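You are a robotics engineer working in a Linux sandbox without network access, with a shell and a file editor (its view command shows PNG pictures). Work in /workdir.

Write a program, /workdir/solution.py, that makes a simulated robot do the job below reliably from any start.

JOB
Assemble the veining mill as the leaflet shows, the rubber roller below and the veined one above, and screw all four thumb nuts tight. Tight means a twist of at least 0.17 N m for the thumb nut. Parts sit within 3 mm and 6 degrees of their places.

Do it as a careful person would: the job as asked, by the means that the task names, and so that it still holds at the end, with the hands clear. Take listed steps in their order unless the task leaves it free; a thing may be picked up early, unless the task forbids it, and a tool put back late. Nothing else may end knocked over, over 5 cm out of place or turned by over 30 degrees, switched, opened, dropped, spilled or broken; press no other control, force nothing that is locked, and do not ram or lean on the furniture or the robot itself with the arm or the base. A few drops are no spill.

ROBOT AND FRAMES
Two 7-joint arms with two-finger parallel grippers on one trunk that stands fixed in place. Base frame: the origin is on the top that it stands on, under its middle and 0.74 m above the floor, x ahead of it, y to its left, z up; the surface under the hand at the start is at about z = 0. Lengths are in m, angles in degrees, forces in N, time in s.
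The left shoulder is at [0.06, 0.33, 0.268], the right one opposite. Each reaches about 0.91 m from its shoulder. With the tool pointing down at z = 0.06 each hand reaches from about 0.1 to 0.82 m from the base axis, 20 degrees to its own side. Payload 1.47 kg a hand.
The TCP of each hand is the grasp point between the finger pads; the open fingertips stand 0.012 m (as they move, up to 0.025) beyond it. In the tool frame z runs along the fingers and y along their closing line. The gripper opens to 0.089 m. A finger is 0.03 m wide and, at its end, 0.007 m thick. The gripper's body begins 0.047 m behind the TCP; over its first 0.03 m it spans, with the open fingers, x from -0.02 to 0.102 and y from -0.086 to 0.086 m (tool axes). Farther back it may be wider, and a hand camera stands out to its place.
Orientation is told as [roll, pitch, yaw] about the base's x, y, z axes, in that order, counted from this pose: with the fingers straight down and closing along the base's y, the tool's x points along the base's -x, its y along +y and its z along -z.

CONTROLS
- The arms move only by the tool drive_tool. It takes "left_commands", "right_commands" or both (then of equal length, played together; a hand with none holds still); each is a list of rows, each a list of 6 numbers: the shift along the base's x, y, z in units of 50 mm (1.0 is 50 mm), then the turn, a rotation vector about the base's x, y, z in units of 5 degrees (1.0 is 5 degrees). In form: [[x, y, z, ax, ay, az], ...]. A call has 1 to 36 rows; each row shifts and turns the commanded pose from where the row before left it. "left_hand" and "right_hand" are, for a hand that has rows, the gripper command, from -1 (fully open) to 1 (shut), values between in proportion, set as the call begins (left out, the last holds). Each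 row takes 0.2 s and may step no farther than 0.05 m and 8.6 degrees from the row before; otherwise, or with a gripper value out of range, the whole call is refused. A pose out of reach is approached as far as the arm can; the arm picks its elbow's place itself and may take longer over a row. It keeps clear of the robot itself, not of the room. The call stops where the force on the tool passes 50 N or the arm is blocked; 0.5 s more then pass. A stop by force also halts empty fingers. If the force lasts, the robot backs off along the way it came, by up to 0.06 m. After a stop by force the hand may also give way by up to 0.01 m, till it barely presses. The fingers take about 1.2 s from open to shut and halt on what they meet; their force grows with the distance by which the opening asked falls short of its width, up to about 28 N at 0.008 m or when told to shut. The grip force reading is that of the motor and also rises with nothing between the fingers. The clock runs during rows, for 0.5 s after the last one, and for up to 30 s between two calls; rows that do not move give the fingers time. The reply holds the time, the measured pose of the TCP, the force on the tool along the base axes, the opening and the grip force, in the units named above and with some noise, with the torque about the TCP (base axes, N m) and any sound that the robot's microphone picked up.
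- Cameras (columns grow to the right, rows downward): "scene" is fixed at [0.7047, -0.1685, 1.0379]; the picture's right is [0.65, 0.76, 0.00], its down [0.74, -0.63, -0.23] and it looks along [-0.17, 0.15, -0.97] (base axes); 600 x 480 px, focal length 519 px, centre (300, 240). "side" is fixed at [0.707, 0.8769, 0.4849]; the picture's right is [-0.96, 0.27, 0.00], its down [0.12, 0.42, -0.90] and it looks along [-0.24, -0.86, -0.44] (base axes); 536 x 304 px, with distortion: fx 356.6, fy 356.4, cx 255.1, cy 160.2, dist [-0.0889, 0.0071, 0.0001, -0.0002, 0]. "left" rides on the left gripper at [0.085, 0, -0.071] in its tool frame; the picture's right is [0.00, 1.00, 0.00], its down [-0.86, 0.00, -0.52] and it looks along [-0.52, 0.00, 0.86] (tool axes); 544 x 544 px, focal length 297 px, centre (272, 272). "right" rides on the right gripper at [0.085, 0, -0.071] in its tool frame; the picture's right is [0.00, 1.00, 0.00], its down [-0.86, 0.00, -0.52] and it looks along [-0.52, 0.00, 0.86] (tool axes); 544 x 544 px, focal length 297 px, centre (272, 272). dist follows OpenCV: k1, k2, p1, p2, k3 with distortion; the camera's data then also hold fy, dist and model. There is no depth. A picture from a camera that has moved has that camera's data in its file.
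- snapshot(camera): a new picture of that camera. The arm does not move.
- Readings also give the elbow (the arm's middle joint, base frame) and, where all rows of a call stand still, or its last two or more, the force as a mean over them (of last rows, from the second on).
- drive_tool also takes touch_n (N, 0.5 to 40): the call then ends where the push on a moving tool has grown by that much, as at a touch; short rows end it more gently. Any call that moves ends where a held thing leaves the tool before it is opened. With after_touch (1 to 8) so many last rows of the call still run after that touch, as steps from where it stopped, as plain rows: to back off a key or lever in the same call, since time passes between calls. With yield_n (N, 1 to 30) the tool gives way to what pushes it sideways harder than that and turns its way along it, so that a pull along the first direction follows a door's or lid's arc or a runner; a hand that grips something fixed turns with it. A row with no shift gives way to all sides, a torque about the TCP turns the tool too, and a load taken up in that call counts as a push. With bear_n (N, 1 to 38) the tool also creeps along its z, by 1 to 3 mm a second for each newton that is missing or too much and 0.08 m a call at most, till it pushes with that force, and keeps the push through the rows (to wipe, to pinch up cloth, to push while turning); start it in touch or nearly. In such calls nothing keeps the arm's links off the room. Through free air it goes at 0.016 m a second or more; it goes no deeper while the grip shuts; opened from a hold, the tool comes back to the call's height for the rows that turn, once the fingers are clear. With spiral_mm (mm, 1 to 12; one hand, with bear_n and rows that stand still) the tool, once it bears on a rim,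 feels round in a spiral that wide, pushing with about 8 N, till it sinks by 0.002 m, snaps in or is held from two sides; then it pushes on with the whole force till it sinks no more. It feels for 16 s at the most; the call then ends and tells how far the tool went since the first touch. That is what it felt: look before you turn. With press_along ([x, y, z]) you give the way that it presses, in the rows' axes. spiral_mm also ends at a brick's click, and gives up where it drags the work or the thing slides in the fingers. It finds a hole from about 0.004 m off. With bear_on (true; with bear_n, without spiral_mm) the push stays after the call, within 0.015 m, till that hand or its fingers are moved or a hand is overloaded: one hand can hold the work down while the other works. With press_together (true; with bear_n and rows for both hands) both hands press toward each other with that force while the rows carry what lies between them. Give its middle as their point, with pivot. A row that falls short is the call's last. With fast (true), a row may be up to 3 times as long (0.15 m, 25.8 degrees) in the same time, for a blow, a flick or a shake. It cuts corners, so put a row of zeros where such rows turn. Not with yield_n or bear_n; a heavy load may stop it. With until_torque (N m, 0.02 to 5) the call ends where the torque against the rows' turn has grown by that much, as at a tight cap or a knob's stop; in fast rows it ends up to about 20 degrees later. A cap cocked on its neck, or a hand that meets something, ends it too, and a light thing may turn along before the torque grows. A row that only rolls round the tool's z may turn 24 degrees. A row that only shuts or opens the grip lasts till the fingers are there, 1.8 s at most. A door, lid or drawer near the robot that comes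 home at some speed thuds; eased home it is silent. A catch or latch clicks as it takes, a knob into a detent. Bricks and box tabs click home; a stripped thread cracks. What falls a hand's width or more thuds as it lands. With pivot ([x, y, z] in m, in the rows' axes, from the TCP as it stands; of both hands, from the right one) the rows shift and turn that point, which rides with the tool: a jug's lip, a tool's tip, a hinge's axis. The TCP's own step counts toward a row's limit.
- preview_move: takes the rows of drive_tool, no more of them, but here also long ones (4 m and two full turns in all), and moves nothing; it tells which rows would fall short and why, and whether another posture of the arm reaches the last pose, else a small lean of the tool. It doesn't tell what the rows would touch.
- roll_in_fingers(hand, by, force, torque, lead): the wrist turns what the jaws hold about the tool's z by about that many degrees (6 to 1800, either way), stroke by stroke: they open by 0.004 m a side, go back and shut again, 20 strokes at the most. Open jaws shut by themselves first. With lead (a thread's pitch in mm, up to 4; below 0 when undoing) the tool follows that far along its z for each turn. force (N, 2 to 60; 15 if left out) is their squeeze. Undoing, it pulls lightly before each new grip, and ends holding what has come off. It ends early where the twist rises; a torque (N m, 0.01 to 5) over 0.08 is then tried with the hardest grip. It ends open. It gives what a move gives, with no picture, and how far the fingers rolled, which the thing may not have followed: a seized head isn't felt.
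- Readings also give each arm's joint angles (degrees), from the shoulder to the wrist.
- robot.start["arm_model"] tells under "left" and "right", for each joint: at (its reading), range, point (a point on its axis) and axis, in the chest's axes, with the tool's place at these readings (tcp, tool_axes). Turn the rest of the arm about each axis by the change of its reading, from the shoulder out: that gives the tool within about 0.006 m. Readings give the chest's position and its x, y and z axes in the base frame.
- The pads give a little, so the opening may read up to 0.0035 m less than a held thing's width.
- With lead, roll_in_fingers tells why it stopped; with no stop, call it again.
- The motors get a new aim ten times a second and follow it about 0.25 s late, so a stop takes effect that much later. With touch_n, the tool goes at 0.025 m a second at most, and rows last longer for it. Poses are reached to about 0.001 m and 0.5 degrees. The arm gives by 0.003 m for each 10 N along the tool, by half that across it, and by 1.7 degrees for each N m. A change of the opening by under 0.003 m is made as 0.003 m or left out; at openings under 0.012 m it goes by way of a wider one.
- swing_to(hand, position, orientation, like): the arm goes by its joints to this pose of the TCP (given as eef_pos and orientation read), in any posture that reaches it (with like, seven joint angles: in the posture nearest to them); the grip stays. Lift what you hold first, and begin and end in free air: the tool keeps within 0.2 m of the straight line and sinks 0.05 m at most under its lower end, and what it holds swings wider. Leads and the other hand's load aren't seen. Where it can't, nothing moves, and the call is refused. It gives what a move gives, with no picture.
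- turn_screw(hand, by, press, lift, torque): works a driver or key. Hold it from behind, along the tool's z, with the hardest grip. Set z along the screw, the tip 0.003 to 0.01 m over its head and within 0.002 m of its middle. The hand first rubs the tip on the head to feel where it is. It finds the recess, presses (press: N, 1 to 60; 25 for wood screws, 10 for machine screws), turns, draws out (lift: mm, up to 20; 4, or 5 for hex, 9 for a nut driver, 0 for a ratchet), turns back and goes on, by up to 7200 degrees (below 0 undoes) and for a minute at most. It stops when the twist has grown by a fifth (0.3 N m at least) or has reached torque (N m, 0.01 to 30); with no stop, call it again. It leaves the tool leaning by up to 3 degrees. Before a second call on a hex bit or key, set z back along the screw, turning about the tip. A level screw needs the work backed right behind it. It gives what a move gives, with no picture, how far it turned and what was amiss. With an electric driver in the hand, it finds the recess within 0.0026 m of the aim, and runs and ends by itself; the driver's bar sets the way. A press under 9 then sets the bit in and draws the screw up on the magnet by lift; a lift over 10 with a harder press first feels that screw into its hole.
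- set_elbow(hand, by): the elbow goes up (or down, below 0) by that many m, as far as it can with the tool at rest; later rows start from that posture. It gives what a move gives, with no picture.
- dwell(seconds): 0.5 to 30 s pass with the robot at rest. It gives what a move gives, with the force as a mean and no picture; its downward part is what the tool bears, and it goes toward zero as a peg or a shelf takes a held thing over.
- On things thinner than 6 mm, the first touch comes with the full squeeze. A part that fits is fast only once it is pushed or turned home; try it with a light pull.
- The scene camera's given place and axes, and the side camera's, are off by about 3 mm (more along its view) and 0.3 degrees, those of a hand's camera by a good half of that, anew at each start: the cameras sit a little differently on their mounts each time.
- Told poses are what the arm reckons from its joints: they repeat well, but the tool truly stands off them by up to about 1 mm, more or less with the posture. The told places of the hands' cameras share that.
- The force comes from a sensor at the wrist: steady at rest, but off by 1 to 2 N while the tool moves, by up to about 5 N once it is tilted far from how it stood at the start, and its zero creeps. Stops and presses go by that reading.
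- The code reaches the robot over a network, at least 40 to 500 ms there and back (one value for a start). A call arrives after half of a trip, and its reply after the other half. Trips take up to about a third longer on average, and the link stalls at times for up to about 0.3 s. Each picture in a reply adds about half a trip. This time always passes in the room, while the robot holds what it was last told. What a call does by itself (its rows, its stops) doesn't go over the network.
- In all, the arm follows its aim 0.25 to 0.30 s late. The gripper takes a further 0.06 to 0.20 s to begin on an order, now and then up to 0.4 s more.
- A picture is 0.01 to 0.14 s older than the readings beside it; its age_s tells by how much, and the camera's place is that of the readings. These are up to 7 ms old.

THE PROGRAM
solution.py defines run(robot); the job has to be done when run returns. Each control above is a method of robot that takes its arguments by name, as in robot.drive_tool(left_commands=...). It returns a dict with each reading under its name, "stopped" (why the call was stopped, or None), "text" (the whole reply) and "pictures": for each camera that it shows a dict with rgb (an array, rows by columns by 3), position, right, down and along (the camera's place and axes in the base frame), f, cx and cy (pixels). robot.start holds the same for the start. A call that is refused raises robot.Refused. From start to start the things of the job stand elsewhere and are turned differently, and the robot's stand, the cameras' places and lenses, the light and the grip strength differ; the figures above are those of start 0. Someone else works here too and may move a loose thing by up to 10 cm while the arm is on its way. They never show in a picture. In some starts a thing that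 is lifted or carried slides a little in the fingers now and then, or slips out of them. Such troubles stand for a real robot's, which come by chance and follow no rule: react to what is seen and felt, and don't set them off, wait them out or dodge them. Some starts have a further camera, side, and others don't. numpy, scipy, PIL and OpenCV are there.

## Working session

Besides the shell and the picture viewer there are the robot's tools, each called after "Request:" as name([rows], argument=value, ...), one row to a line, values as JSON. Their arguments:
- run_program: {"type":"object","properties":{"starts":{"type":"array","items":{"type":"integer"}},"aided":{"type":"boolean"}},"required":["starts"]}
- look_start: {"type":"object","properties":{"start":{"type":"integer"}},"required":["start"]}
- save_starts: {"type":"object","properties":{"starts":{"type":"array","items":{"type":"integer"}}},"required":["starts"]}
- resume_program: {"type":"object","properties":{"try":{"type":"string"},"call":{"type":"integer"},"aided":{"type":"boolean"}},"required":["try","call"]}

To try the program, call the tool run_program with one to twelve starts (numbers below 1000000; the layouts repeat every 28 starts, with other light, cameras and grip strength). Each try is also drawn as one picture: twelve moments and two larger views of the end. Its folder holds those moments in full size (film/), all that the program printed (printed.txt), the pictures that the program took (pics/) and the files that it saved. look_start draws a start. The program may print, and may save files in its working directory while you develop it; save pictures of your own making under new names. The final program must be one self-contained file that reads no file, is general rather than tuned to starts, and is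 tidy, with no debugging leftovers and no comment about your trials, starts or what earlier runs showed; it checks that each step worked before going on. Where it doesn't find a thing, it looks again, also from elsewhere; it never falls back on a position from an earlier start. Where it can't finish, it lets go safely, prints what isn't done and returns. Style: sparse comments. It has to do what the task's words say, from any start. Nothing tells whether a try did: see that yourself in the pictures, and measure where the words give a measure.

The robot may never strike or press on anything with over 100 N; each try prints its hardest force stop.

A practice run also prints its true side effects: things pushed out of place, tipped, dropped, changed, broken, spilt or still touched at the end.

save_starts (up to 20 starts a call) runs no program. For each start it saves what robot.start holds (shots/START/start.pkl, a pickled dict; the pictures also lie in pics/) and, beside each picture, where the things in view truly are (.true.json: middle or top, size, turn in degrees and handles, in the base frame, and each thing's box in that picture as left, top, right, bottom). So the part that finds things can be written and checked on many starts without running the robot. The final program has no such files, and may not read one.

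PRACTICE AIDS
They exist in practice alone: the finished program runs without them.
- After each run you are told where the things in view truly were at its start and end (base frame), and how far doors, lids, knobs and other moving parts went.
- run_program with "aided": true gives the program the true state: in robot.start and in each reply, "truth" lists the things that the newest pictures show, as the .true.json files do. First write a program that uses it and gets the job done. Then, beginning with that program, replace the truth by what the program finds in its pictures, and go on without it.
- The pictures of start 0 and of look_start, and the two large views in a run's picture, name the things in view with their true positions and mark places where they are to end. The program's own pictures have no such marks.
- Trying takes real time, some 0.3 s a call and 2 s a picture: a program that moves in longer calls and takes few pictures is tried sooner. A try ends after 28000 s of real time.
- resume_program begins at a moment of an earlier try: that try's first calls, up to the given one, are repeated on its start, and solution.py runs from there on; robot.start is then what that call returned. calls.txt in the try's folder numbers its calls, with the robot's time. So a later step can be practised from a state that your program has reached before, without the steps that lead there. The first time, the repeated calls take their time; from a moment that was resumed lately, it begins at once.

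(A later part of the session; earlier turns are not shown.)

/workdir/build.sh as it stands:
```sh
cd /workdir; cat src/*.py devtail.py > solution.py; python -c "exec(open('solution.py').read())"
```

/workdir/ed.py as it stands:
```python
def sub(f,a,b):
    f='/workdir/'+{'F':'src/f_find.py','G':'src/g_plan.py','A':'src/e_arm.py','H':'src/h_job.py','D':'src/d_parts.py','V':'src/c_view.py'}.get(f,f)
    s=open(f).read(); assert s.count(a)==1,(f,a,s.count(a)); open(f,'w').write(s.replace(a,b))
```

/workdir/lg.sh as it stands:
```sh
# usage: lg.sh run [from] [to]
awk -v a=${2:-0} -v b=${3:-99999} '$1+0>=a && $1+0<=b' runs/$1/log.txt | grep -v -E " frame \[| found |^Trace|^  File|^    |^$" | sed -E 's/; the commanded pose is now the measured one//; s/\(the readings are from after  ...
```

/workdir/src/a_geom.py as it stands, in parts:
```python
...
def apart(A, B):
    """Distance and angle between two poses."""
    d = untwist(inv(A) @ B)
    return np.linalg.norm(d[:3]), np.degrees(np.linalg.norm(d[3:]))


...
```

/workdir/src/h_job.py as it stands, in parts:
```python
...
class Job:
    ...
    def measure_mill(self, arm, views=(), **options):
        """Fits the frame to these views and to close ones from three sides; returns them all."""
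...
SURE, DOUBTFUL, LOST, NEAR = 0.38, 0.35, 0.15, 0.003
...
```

Request:
run_program(starts=[1,3,7,9,166], aided=true)

```text
start 1: the program ran to its end; ended at 1372 s after 612 calls; force stops 0; side effects: none; picture: runs/048_start1/film.png
truly, at the start (base frame, m): feed plate middle [0.626, -0.137, 0.036], turned -62.0 degrees; bottom bearing middle [0.619, 0.334, 0.022], turned -180.0 degrees; middle bearing middle [0.523, 0.379, 0.03], turned 65.0 degrees; top bearing middle [0.346, 0.434, 0.017], turned -150.0 degrees; spring pad middle [0.382, 0.352, 0.015], turned -80.0 degrees; yoke bar middle [0.518, 0.048, 0.014], turned 172.0 degrees; feed plate middle [0.355, 0.265, 0.036], turned 115.0 degrees; bottom bearing middle [0.278, 0.266, 0.02], turned 136.0 degrees; middle bearing middle [0.275, 0.339, 0.026], turned 67.0 degrees; top bearing middle [0.611, 0.219, 0.02], turned 171.0 degrees; spring pad middle [0.451, 0.339, 0.015], turned 101.0 degrees; yoke bar middle [0.298, 0.437, 0.012], turned -12.0 degrees; rubber roller middle [0.535, -0.245, 0.033], turned 90.0 degrees; veined roller middle [0.373, -0.303, 0.033], turned 99.0 degrees; thumb nut middle [0.455, 0.444, 0.012], turned 176.0 degrees; thumb nut middle [0.645, 0.038, 0.009], turned 35.0 degrees
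truly, at the end (base frame, m): feed plate middle [0.469, 0.015, 0.05], turned -89.0 degrees; bottom bearing middle [0.427, -0.044, 0.036], turned 91.0 degrees; middle bearing middle [0.523, 0.379, 0.03], turned 65.0 degrees; top bearing middle [0.346, 0.434, 0.017], turned -150.0 degrees; spring pad middle [0.382, 0.352, 0.015], turned -80.0 degrees; yoke bar middle [0.518, 0.048, 0.014], turned 172.0 degrees; feed plate middle [0.382, 0.013, 0.05], turned -88.0 degrees; bottom bearing middle [0.425, 0.072, 0.036], turned 92.0 degrees; middle bearing middle [0.275, 0.339, 0.026], turned 67.0 degrees; top bearing middle [0.611, 0.219, 0.02], turned 171.0 degrees; spring pad middle [0.451, 0.339, 0.015], turned 101.0 degrees; yoke bar middle [0.298, 0.437, 0.012], turned -12.0 degrees; rubber roller middle [0.535, -0.245, 0.033], turned 90.0 degrees; veined roller middle [0.373, -0.303, 0.033], turned 99.0 degrees; thumb nut middle [0.455, 0.444, 0.012], turned 176.0 degrees; thumb nut middle [0.645, 0.038, 0.009], turned 35.0 degrees

start 3: the program ran to its end; ended at 996 s after 525 calls; force stops 0; side effects: none; picture: runs/048_start3/film.png
truly, at the start (base frame, m): feed plate middle [0.411, -0.114, 0.036], turned -24.0 degrees; bottom bearing middle [0.606, 0.391, 0.022], turned -27.0 degrees; middle bearing middle [0.524, 0.15, 0.03], turned -138.0 degrees; top bearing middle [0.634, 0.203, 0.02], turned -27.0 degrees; spring pad middle [0.497, 0.32, 0.015], turned 43.0 degrees; yoke bar middle [0.305, 0.296, 0.014], turned -73.0 degrees; feed plate middle [0.536, 0.392, 0.036], turned -49.0 degrees; bottom bearing middle [0.412, 0.388, 0.022], turned 36.0 degrees; middle bearing middle [0.537, 0.052, 0.03], turned -1.0 degrees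; top bearing middle [0.399, 0.161, 0.02], turned -54.0 degrees; spring pad middle [0.445, 0.445, 0.008], turned 12.0 degrees; yoke bar middle [0.322, 0.403, 0.014], turned -30.0 degrees; rubber roller middle [0.594, -0.243, 0.029], turned 67.0 degrees; veined roller middle [0.428, -0.261, 0.033], turned 136.0 degrees; thumb nut middle [0.331, 0.174, 0.017], turned 51.0 degrees; thumb nut middle [0.451, 0.331, 0.017], turned -121.0 degrees
truly, at the end (base frame, m): feed plate middle [0.469, 0.014, 0.05], turned 89.0 degrees; bottom bearing middle [0.426, 0.073, 0.036], turned -91.0 degrees; middle bearing middle [0.424, -0.043, 0.07], turned -91.0 degrees; top bearing middle [0.634, 0.203, 0.02], turned -27.0 degrees; spring pad middle [0.495, 0.317, 0.015], turned 44.0 degrees; yoke bar middle [0.305, 0.296, 0.014], turned -73.0 degrees; feed plate middle [0.381, 0.016, 0.05], turned 89.0 degrees; bottom bearing middle [0.424, -0.043, 0.036], turned -91.0 degrees; middle bearing middle [0.426, 0.073, 0.07], turned 90.0 degrees; top bearing middle [0.399, 0.161, 0.02], turned -54.0 degrees; spring pad middle [0.445, 0.445, 0.008], turned 12.0 degrees; yoke bar middle [0.322, 0.403, 0.014], turned -30.0 degrees; rubber roller middle [0.425, 0.015, 0.049], turned 89.0 degrees; veined roller middle [0.426, 0.027, 0.091], turned 89.0 degrees; thumb nut middle [0.331, 0.174, 0.017], turned 51.0 degrees; thumb nut middle [0.451, 0.331, 0.017], turned -121.0 degrees

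start 7: the program ran to its end; ended at 619 s after 355 calls; force stops 0; side effects: none; picture: runs/048_start7/film.png
truly, at the start (base frame, m): feed plate middle [0.626, -0.023, 0.036], turned 104.0 degrees; bottom bearing middle [0.59, -0.123, 0.022], turned -52.0 degrees; middle bearing middle [0.535, -0.021, 0.03], turned 117.0 degrees; top bearing middle [0.579, 0.265, 0.02], turned -17.0 degrees; spring pad middle [0.31, 0.023, 0.015], turned -18.0 degrees; yoke bar middle [0.448, 0.376, 0.014], turned 178.0 degrees; feed plate middle [0.6, 0.063, 0.036], turned 167.0 degrees; bottom bearing middle [0.336, 0.239, 0.022], turned -52.0 degrees; middle bearing middle [0.547, 0.13, 0.03], turned -9.0 degrees; top bearing middle [0.486, 0.379, 0.02], turned -179.0 degrees; spring pad middle [0.632, 0.326, 0.015], turned 47.0 degrees; yoke bar middle [0.386, 0.441, 0.009], turned 37.0 degrees; rubber roller middle [0.486, -0.324, 0.029], turned -87.0 degrees; veined roller middle [0.415, -0.234, 0.043], turned 90.0 degrees; thumb nut middle [0.517, 0.187, 0.017], turned -138.0 degrees; thumb nut middle [0.448, 0.187, 0.017], turned -58.0 degrees
truly, at the end (base frame, m): feed plate middle [0.381, 0.02, 0.05], turned 90.0 degrees; bottom bearing middle [0.425, -0.038, 0.036], turned -90.0 degrees; middle bearing middle [0.425, -0.038, 0.07], turned 90.0 degrees; top bearing middle [0.425, -0.038, 0.102], turned -90.0 degrees; spring pad middle [0.31, 0.023, 0.015], turned -18.0 degrees; yoke bar middle [0.448, 0.376, 0.014], turned 178.0 degrees; feed plate middle [0.469, 0.02, 0.05], turned 90.0 degrees; bottom bearing middle [0.425, 0.078, 0.036], turned -91.0 degrees; middle bearing middle [0.425, 0.078, 0.07], turned 89.0 degrees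; top bearing middle [0.425, 0.078, 0.102], turned 89.0 degrees; spring pad middle [0.632, 0.326, 0.015], turned 47.0 degrees; yoke bar middle [0.386, 0.441, 0.009], turned 37.0 degrees; rubber roller middle [0.426, 0.02, 0.049], turned 90.0 degrees; veined roller middle [0.426, 0.032, 0.091], turned 90.0 degrees; thumb nut middle [0.517, 0.187, 0.017], turned -138.0 degrees; thumb nut middle [0.448, 0.187, 0.017], turned -58.0 degrees

start 9: the program ran to its end; ended at 780 s after 368 calls; force stops 0; side effects: none; picture: runs/048_start9/film.png
truly, at the start (base frame, m): feed plate middle [0.603, 0.037, 0.036], turned -101.0 degrees; bottom bearing middle [0.439, 0.237, 0.022], turned -143.0 degrees; middle bearing middle [0.396, 0.427, 0.03], turned 36.0 degrees; top bearing middle [0.532, 0.017, 0.02], turned -172.0 degrees; spring pad middle [0.322, 0.067, 0.015], turned -110.0 degrees; yoke bar middle [0.352, 0.323, 0.014], turned -136.0 degrees; feed plate middle [0.596, -0.162, 0.036], turned -14.0 degrees; bottom bearing middle [0.527, -0.054, 0.022], turned -174.0 degrees; middle bearing middle [0.448, 0.376, 0.03], turned 9.0 degrees; top bearing middle [0.451, 0.322, 0.02], turned -141.0 degrees; spring pad middle [0.537, 0.171, 0.015], turned -63.0 degrees; yoke bar middle [0.598, 0.178, 0.014], turned 157.0 degrees; rubber roller middle [0.566, -0.322, 0.029], turned -129.0 degrees; veined roller middle [0.415, -0.234, 0.043], turned 90.0 degrees; thumb nut middle [0.597, 0.313, 0.017], turned -152.0 degrees; thumb nut middle [0.297, 0.383, 0.017], turned -170.0 degrees
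truly, at the end (base frame, m): feed plate middle [0.381, 0.02, 0.05], turned -90.0 degrees; bottom bearing middle [0.425, 0.078, 0.036], turned -90.0 degrees; middle bearing middle [0.425, -0.039, 0.07], turned 90.0 degrees; top bearing middle [0.425, -0.039, 0.102], turned -90.0 degrees; spring pad middle [0.322, 0.067, 0.015], turned -110.0 degrees; yoke bar middle [0.352, 0.323, 0.014], turned -136.0 degrees; feed plate middle [0.469, 0.02, 0.05], turned 90.0 degrees; bottom bearing middle [0.425, -0.038, 0.036], turned -90.0 degrees; middle bearing middle [0.425, 0.078, 0.07], turned -90.0 degrees; top bearing middle [0.425, 0.078, 0.102], turned -90.0 degrees; spring pad middle [0.537, 0.171, 0.015], turned -63.0 degrees; yoke bar middle [0.598, 0.178, 0.014], turned 157.0 degrees; rubber roller middle [0.425, 0.02, 0.049], turned -90.0 degrees; veined roller middle [0.426, 0.03, 0.091], turned 90.0 degrees; thumb nut middle [0.597, 0.313, 0.017], turned -152.0 degrees; thumb nut middle [0.297, 0.383, 0.017], turned -170.0 degrees

start 166: the program ran to its end; ended at 345 s after 186 calls; force stops 0; side effects: none; picture: runs/048_start166/film.png
truly, at the start (base frame, m): feed plate middle [0.618, -0.013, 0.036], turned -142.0 degrees; bottom bearing middle [0.486, 0.253, 0.022], turned 147.0 degrees; middle bearing middle [0.563, 0.308, 0.03], turned -139.0 degrees; top bearing middle [0.532, 0.11, 0.02], turned 149.0 degrees; spring pad middle [0.454, -0.122, 0.015], turned -140.0 degrees; yoke bar middle [0.529, 0.412, 0.014], turned 162.0 degrees; feed plate middle [0.607, 0.102, 0.036], turned 28.0 degrees; bottom bearing middle [0.495, 0.183, 0.022], turned 159.0 degrees; middle bearing middle [0.421, 0.256, 0.03], turned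 -106.0 degrees; top bearing middle [0.342, 0.371, 0.02], turned -130.0 degrees; spring pad middle [0.45, 0.132, 0.015], turned -78.0 degrees; yoke bar middle [0.429, 0.364, 0.014], turned -105.0 degrees; rubber roller middle [0.603, -0.166, 0.029], turned 68.0 degrees; veined roller middle [0.363, -0.172, 0.033], turned -113.0 degrees; thumb nut middle [0.623, 0.38, 0.017], turned -122.0 degrees; thumb nut middle [0.645, 0.319, 0.009], turned -174.0 degrees
truly, at the end (base frame, m): feed plate middle [0.469, 0.02, 0.05], turned -90.0 degrees; bottom bearing middle [0.425, -0.038, 0.036], turned 90.0 degrees; middle bearing middle [0.563, 0.308, 0.03], turned -139.0 degrees; top bearing middle [0.532, 0.11, 0.02], turned 149.0 degrees; spring pad middle [0.454, -0.122, 0.015], turned -140.0 degrees; yoke bar middle [0.529, 0.412, 0.014], turned 162.0 degrees; feed plate middle [0.381, 0.02, 0.05], turned -90.0 degrees; bottom bearing middle [0.495, 0.183, 0.022], turned 159.0 degrees; middle bearing middle [0.421, 0.256, 0.03], turned -106.0 degrees; top bearing middle [0.342, 0.371, 0.02], turned -130.0 degrees; spring pad middle [0.45, 0.132, 0.015], turned -78.0 degrees; yoke bar middle [0.429, 0.364, 0.014], turned -105.0 degrees; rubber roller middle [0.612, -0.17, 0.029], turned 68.0 degrees; veined roller middle [0.365, -0.173, 0.033], turned -113.0 degrees; thumb nut middle [0.623, 0.38, 0.017], turned -122.0 degrees; thumb nut middle [0.645, 0.319, 0.009], turned -174.0 degrees
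```

```bash
cd /workdir; for s in 1 3 7 9 166; do echo "== $s"; grep -E "PUSH|calib|trouble|STOP|frame .* 0\.[012]|SOUND|Error|seated again" runs/048_start$s/log.txt | cut -c1-170; done
```

```text
== 1
  41   52.0 calib right [424.9, 19.7, 9.0, 0.0, 0.0, 90.0] [0.2, -0.1, 0.5, -0.1, 0.1, -0.0] 0.4966135451214181 
  81   97.3 calib left [426.0, 20.0, 9.0, -0.0, 0.0, 90.0] [-1.8, 1.3, -2.5, -0.2, 0.1, -0.5] 0.5275841894587012 
  96  158.9 frame [0.3, 0.3, -0.2, 0.0, 0.0, 0.0] 0.45 
 103  168.3 frame [0.1, 0.3, -0.2, 0.0, 0.0, -0.0] 0.47 
 109  180.6 PUSHED stopped in row 7 (left hand): the force on the tool changed by as much as was asked; the commanded pose now lies on the row's line, as far along as the
 116  190.0 trouble the part is not where it was 
 147  283.9 STOP stopped in row 12 (left hand): the held thing left the tool; the commanded pose is now the measured one 
 147  283.9 trouble the part slipped out 
 211  450.7 frame [0.1, -0.4, 0.1, -0.0, 0.0, 0.6] 0.08 
 211  450.7 trouble the frame is not where it was 
 234  486.0 calib left [426.5, 14.1, 9.0, -0.0, 0.0, 91.3] [-1.8, 1.3, -2.5, -0.2, 0.1, -0.5] 0.5097631716444772 
 250  508.8 calib right [425.8, 14.1, 9.0, -0.0, 0.0, 91.2] [0.2, -0.1, 0.5, -0.1, 0.1, -0.0] 0.4908813950172969 
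 273  556.5 STOP stopped (left hand): the held thing left the tool; the commanded pose is now the measured one 
 273  556.5 trouble the part slipped out 
 507 1179.3 frame [0.5, 0.2, -0.1, -0.0, 0.0, 0.1] 0.59 
 514 1188.9 frame [0.1, 0.4, -0.1, -0.0, 0.0, 0.0] 0.57 
 569 1299.8 frame [-0.2, -0.1, -0.2, 0.0, 0.0, -0.0] 0.48 
 576 1311.3 frame [0.3, -0.0, -0.2, 0.0, 0.0, -0.1] 0.44 
 588 1329.5 seated again [-0.4, 0.9, 0.9, -0.4, 0.6, -0.4] [0.59, 0.59, 0.59, 0.51, -0.0, 0.05, 0.05, 0.04, 0.18, -0.15, -0.24, -0.25, -0.25, -0.33, -0.3, -0.29, -0.27, -
 603 1356.2 frame [0.1, -0.2, -0.1, 0.0, -0.0, 0.0] 0.47 
 610 1367.9 frame [0.2, -0.1, -0.2, 0.0, -0.0, -0.0] 0.45 
== 3
  41   57.2 calib right [424.4, 20.6, 9.0, 0.0, 0.0, 90.1] [-1.9, -1.1, -1.8, -0.1, 0.1, -0.2] 0.5115627600491708 
  81  104.0 calib left [424.4, 19.4, 9.0, -0.0, -0.0, 89.8] [0.5, 1.9, 3.3, -0.2, -0.1, -0.1] 0.6254501266000053 
  90  150.0 STOP stopped in row 6 (left hand): the held thing left the tool; the commanded pose is now the measured one 
  90  150.0 trouble the part slipped out 
 153  298.9 frame [0.1, 0.3, -0.1, 0.0, -0.0, 0.1] 0.51 
 160  308.2 frame [0.1, 0.1, -0.1, 0.0, -0.0, 0.1] 0.53 
 203  392.4 STOP stopped in row 13 (left hand): the held thing left the tool; the commanded pose is now the measured one 
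 203  392.4 trouble the part slipped out 
 243  469.9 frame [-0.3, -0.0, 0.2, -0.0, -0.0, 0.0] 0.54 
 250  481.1 frame [-0.2, 0.1, 0.1, -0.0, 0.0, -0.1] 0.53 
 264  508.4 frame [-0.1, 0.4, -0.2, 0.0, -0.0, 0.0] 0.57 
 271  519.8 frame [-0.3, 0.3, -0.3, 0.0, -0.0, -0.0] 0.57 
 286  548.3 frame [0.3, 0.0, 0.0, -0.0, -0.0, -0.0] 0.46 
 293  559.8 frame [0.3, 0.1, 0.2, -0.0, -0.0, 0.0] 0.44 
 299  572.0 PUSHED stopped in row 7 (left hand): the force on the tool changed by as much as was asked; the commanded pose now lies on the row's line, as far along as the
 316  601.2 frame [-4.0, -0.2, -0.1, 0.0, 0.0, -0.2] 0.33 
 323  614.0 frame [-1.9, 1.1, -0.1, 0.0, 0.0, 0.4] 0.21 
 334  628.6 seated again [2.5, -0.6, -6.5, 0.3, -1.0, -0.4] [0.24, 0.19, 0.16, 0.13, 0.07, -0.01, -0.05, -0.06, -0.18, -0.18, -0.22, -0.29, -0.28, -0.27, -0.3, -0.32, -0.
 349  666.0 frame [-3.0, -0.2, -0.0, 0.0, -0.0, 0.1] 0.24 
 404  744.3 frame [-1.8, -0.5, -0.1, 0.0, 0.0, -0.3] 0.18 
 415  759.7 seated again [-1.5, -0.3, -5.7, 0.8, -1.4, 0.4] [0.24, 0.14, 0.13, 0.13, 0.06, -0.04, -0.07, -0.13, -0.19, -0.18, -0.22, -0.27, -0.3, -0.29, -0.31, -0.31, -0.
 424  786.9 STOP stopped in row 6 (right hand): the held thing left the tool; the commanded pose is now the measured one 
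 424  786.9 trouble the part slipped out 
 451  862.9 frame [0.3, 0.5, -0.0, 0.0, -0.0, -0.4] 0.11 
 451  862.9 trouble the frame is not where it was 
 475  901.2 calib left [424.5, 14.1, 9.0, -0.0, -0.0, 88.9] [0.5, 1.9, 3.3, -0.2, -0.1, -0.1] 0.5555124337635826 
 491  923.6 calib right [424.5, 15.3, 9.0, -0.0, -0.0, 89.1] [-1.9, -1.1, -1.8, -0.1, 0.1, -0.2] 0.4890518435330094 
 516  981.1 frame [0.2, 0.1, -0.3, 0.0, 0.0, 0.0] 0.42 
 523  991.6 frame [0.2, 0.3, -0.1, -0.0, 0.0, 0.0] 0.45 
== 7
  37   50.1 calib right [424.6, 19.8, 9.0, 0.0, 0.0, 90.0] [-1.3, 0.4, 0.8, 0.1, 0.2, -0.1] 0.580682763669365 
  69   84.5 calib left [424.7, 20.0, 9.0, -0.0, -0.0, 89.9] [0.7, -1.3, -1.1, 0.1, 0.1, -0.1] 0.48072421099015683 
 105  187.6 frame [0.0, 0.6, -0.2, 0.0, -0.0, 0.1] 0.49 
 112  196.6 frame [0.1, 0.5, -0.2, 0.0, -0.0, 0.0] 0.49 
 127  228.1 frame [-0.2, -0.2, 0.1, -0.0, -0.0, 0.0] 0.44 
 134  237.6 frame [-0.1, -0.3, 0.3, 0.0, -0.0, 0.0] 0.47 
 150  267.6 frame [-0.1, 0.4, -0.1, 0.0, 0.0, -0.1] 0.57 
 157  278.7 frame [0.0, -0.1, -0.1, 0.0, 0.0, -0.1] 0.52 
 169  293.5 seated again [0.1, -0.3, 0.8, -0.2, 0.3, -0.4] [0.5, 0.5, 0.5, 0.3, 0.09, -0.02, -0.02, -0.02, 0.15, -0.2, -0.25, -0.25, -0.25, -0.34, -0.31, -0.32, -0.3, -0.
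 183  319.7 frame [-0.1, 0.2, -0.2, 0.0, -0.0, 0.2] 0.44 
 190  331.3 frame [-0.2, 0.2, -0.2, 0.0, -0.0, 0.2] 0.44 
 201  345.4 seated again [0.6, -0.5, 0.5, 0.1, -0.7, -0.6] [0.43, 0.43, 0.43, 0.43, 0.04, -0.06, -0.06, -0.07, 0.13, -0.22, -0.28, -0.28, -0.29, -0.33, -0.31, -0.3, -0.3,
 207  358.3 trouble the part is not where it was 
 232  412.2 frame [-0.2, 0.2, 0.2, -0.0, -0.0, 0.0] 0.56 
 239  422.7 frame [-0.1, 0.1, 0.1, -0.0, -0.0, 0.0] 0.52 
 255  449.3 frame [0.1, 0.2, -0.1, 0.0, 0.0, -0.2] 0.48 
 262  461.2 frame [0.1, 0.3, -0.2, 0.0, -0.0, -0.2] 0.44 
 276  486.7 frame [-0.3, 0.2, -0.1, 0.0, -0.0, 0.2] 0.44 
 283  499.0 frame [-0.1, 0.5, -0.2, 0.0, -0.0, 0.2] 0.43 
 296  521.4 frame [-0.2, 0.1, 0.2, -0.0, 0.0, 0.0] 0.48 
 303  533.0 frame [-0.1, 0.0, 0.0, -0.0, -0.0, 0.0] 0.49 
 309  542.5 PUSHED stopped in row 6 (left hand): the force on the tool changed by as much as was asked; the commanded pose now lies on the row's line, as far along as the
 325  573.1 frame [0.1, 0.6, 0.1, 0.0, -0.0, -0.2] 0.42 
 332  582.3 frame [0.1, -0.0, -0.0, 0.0, -0.0, -0.1] 0.43 
 346  606.3 frame [-0.2, 0.3, -0.1, 0.0, -0.0, 0.2] 0.42 
 353  614.7 frame [-0.2, 0.1, -0.1, 0.0, -0.0, 0.1] 0.45 
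== 9
  41   69.9 calib right [424.7, 20.7, 9.0, -0.0, 0.0, 90.1] [-1.9, -2.5, 2.2, -0.0, 0.1, -0.2] 0.5802207424347119 
  73  117.2 calib left [425.3, 19.8, 9.0, -0.0, -0.0, 90.0] [-0.6, -1.2, 2.4, -0.2, -0.1, 0.2] 0.49590011691643676 
  88  180.7 frame [0.1, 0.5, -0.2, 0.0, 0.0, -0.1] 0.54 
  95  193.2 frame [0.0, 0.2, -0.2, 0.0, 0.0, -0.0] 0.57 
 111  231.2 frame [-0.2, -0.2, 0.0, 0.0, -0.0, 0.0] 0.43 
 120  246.9 frame [-0.1, -0.1, -0.1, -0.0, -0.0, 0.0] 0.46 
 135  282.5 frame [0.2, -0.0, -0.2, 0.0, 0.0, -0.1] 0.49 
 142  297.0 frame [-0.1, 0.1, -0.2, 0.0, 0.0, -0.2] 0.45 
 154  318.7 seated again [-1.3, -1.1, 0.7, 0.0, 0.7, -0.2] [0.54, 0.54, 0.54, 0.56, 0.02, -0.03, -0.04, -0.04, 0.13, -0.22, -0.25, -0.25, -0.29, -0.31, -0.31, -0.3, -0.29
 168  351.1 frame [0.1, 0.0, -0.1, 0.0, -0.0, 0.2] 0.46 
 175  364.9 frame [-0.0, 0.2, -0.3, 0.0, -0.0, 0.0] 0.45 
 186  383.5 seated again [0.1, -0.6, 0.8, -0.0, -0.7, 0.1] [0.49, 0.49, 0.49, 0.35, -0.03, -0.06, -0.05, -0.06, 0.14, -0.24, -0.27, -0.27, -0.27, -0.33, -0.3, -0.31, -0.2
 192  399.0 trouble the part is not where it was 
 217  459.6 frame [0.1, -0.0, -0.0, -0.0, -0.0, 0.1] 0.49 
 224  473.5 frame [0.2, 0.2, 0.1, -0.0, 0.0, -0.0] 0.47 
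 241  511.6 frame [0.3, 0.1, -0.1, 0.0, 0.0, -0.1] 0.48 
 248  526.2 frame [0.0, 0.3, -0.3, 0.0, -0.0, -0.2] 0.43 
 262  554.0 frame [0.0, 0.0, -0.1, 0.0, -0.0, 0.2] 0.44 
 269  569.5 frame [-0.1, 0.1, -0.3, 0.0, -0.0, 0.1] 0.46 
 282  598.1 frame [0.2, 0.3, 0.1, -0.0, 0.0, -0.0] 0.39 
 289  612.2 frame [0.1, 0.4, 0.1, -0.0, 0.0, -0.0] 0.47 
 295  625.3 PUSHED stopped in row 5 (left hand): the force on the tool changed by as much as was asked; the commanded pose now lies on the row's line, as far along as the
 337  719.8 frame [0.1, 0.1, -0.3, 0.0, 0.0, -0.1] 0.49 
 344  731.8 frame [0.1, -0.1, -0.1, 0.0, 0.0, -0.0] 0.53 
 359  762.8 frame [-0.1, 0.1, -0.2, 0.0, -0.0, 0.1] 0.45 
 366  774.4 frame [0.1, 0.1, -0.1, 0.0, -0.0, 0.1] 0.46 
== 166
  41   59.4 calib right [425.0, 20.2, 9.0, -0.0, 0.0, 90.0] [0.1, -1.5, -0.9, -0.0, 0.2, 0.3] 0.5344360870360145 
  81  110.1 calib left [425.3, 20.3, 9.0, -0.0, -0.0, 90.0] [0.5, -0.8, -0.1, 0.0, -0.0, -0.2] 0.5873338439769015 
  95  168.9 frame [-0.3, 0.6, -0.2, 0.0, -0.0, 0.1] 0.5 
 102  178.6 frame [-0.0, 0.1, -0.1, 0.0, -0.0, 0.0] 0.55 
 110  196.4 STOP stopped in row 6 (left hand): the held thing left the tool; the commanded pose is now the measured one 
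 110  196.4 trouble the part slipped out 
 137  254.7 frame [0.2, -0.3, -0.3, -0.0, -0.0, 0.1] 0.61 
 166  309.4 frame [-0.1, 0.2, 0.2, 0.0, -0.0, -0.1] 0.5 
 173  321.6 frame [-0.2, -0.0, 0.0, 0.0, -0.0, -0.0] 0.48 
 184  337.3 seated again [0.6, 0.0, 0.7, -0.1, 0.2, -0.0] [0.66, 0.66, 0.66, 0.42, 0.11, 0.1, 0.11, 0.1, 0.21, -0.12, -0.21, -0.21, -0.26, -0.31, -0.27, -0.27, -0.27, -0.
```

```bash
cd /workdir; W=170 sh lg.sh 048_start1 250 510 | grep -v -E "down |lag" | head -90
```

```text
 250 508.8 calib right [425.8,14.1,9,-0,0,91.2] [0.2,-0.1,0.5,-0.1,0.1,-0] 0.4908813950172969 
 262 524.3 inspect feed plate [0.409 0.2407 0.0354] 0 0.43 
 262 524.3 plan feed plate True ('left',1.4,0.074,[404.4,238.6,68.8,-180,5,-155.9],[-0,-5,59.8,-180,5,-90],[376.8,13,82.3,-180,5,-178.8]) 
 267 543.7 hover [-0.0001 -0.0004 -0. ] 0.2 0.52 <o011>
 269 549.5 gripped 0.0581 27.5 [-0.3,-0.1,-0.1,0.3,-0,-0.2] [ 0.4 0.5 -0.2] 
 269 549.5 legs [[383.6,181.4,86.8,-180,5,-178.8],[376.8,13,223.8,-180,5,-178.8]] 
 273 556.5 STOP stopped (left hand): the held thing left the tool 
 273 556.5 carry stopped (left hand): the held thing left the tool [376.3,11.5,224.4,179.7,5.1,-178.7] 0.032 
 273 556.5 trouble the part slipped out 
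 372 795.6 inspect yoke bar [0.4072 0.438 0.0142] 63 0.25 
 399 874.6 inspect feed plate [ 0.6395 -0.1007 0.0238] 82 0.09 
 415 913.8 inspect feed plate [0.3147 0.0129 0.0361] 180 0.44 
 441 1011.7 inspect bottom bearing [0.6194 0.3344 0.0214] 0 0.57 
 441 1011.7 plan feed plate False None 
 441 1011.7 detour feed plate 4 ('left',7.1,[326.1,11.5,72,179.8,20,-7.2],[-11.5,0,-9.5,0,-20,180],[389.5,228.4,61.3,180,-58,-60]) 
 446 1027.0 hover [ 0.0009 -0. 0. ] 0.4 0.34 <o012>
 448 1033.0 gripped 0.0099 27.7 [0.1,0.1,-0.5,0.2,0.1,0.2] [1.2 0.2 0.4] 
 448 1033.0 legs [[389.5,228.4,226.5,180,-58,-60]] 
 453 1047.2 in hand [-0,0,-0] [ 0. 0.06 -0.35] 0.38 <o013>
 454 1050.5 stand False [-0.9,-0.5,0.8,-0.1,0.4,0.2] [1.6 0.2 0. ] 
 467 1067.3 inspect feed plate [0.4039 0.2069 0.0291] 67 0.39 
 467 1067.3 plan feed plate False ('left',9.4,0.056,[414.3,188.3,59.4,179.6,-27.1,119.8],[19.7,-0,58,180,40,-0],[396.2,217.1,67,180,40,119.7]) 
 472 1097.8 hover [ 0.0003 -0.0005 0. ] 0.6 0.44 <o014>
 474 1103.5 gripped 0.0401 27.7 [0.2,-0.6,-0.1,-0.1,0.1,-0] [1. 1.1 1.2] 
 474 1103.5 legs [[396.2,217.1,85,180,40,119.7]] 
 479 1111.3 in hand [-0,-0,0] [-0. 0.32 -0.29] 0.29 <o015>
 480 1114.8 stand True [-0.1,0.1,1.8,-0.1,-0.2,-0.2] [ 2.1 0.9 -1. ] 
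 493 1132.6 inspect feed plate [0.4071 0.1962 0.0356] 0 0.44 
 493 1132.6 plan feed plate True ('left',1.2,0.074,[402.8,193.7,68.8,-180,5,-150],[0,5,59.8,180,5,90],[376.8,13,82.3,-180,5,-178.8]) 
 498 1158.9 hover [-0.0003 -0.0003 -0. ] 0.1 0.54 <o016>
 500 1164.7 gripped 0.0581 27.5 [0.3,-0.1,-0.2,0.1,-0,0] [1.4 0.8 0.1] 
 500 1164.7 legs [[383.6,181.4,86.8,-180,5,-178.8],[376.8,13,223.8,-180,5,-178.8]] 
 507 1179.3 in hand [0,-0,-0] [0.01 0.38 0.17] 0.5 <o017>
```

```bash
cd /workdir; cat > t.py <<'EOF'
from ed import sub
sub('H','        self.astray |= score < LOST\n','        self.astray |= not self.followed and (score < LOST or apart(mill, arm.mill)[0] > 0.0025)\n')
sub('H','''        self.surveys = self.slack_nuts = 0
        self.astray = False
''','''        self.surveys = self.slack_nuts = 0
        self.astray = self.followed = False
''')
sub('H','''                self.measure_mill(arm)
        self.astray = False
''','''                self.measure_mill(arm)
        self.astray, self.followed = False, True
''')
sub('H','''        self.failed, self.moved = [], collections.Counter()
        while''','''        self.failed, self.moved, self.followed = [], collections.Counter(), False
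        while''')
sub('H','0.38, 0.35, 0.15, 0.003','0.38, 0.35, 0.22, 0.003')
sub('H','''        """The frame's pose as this view shows it."""''','''        """The frame's pose as this view shows it; notes if it seems to have been pushed."""''')
EOF
python t.py && python final.py && sh build.sh && rm -rf bak/src_049 && cp -r src bak/src_049
```

```text
long [] lines 1852 log []
```

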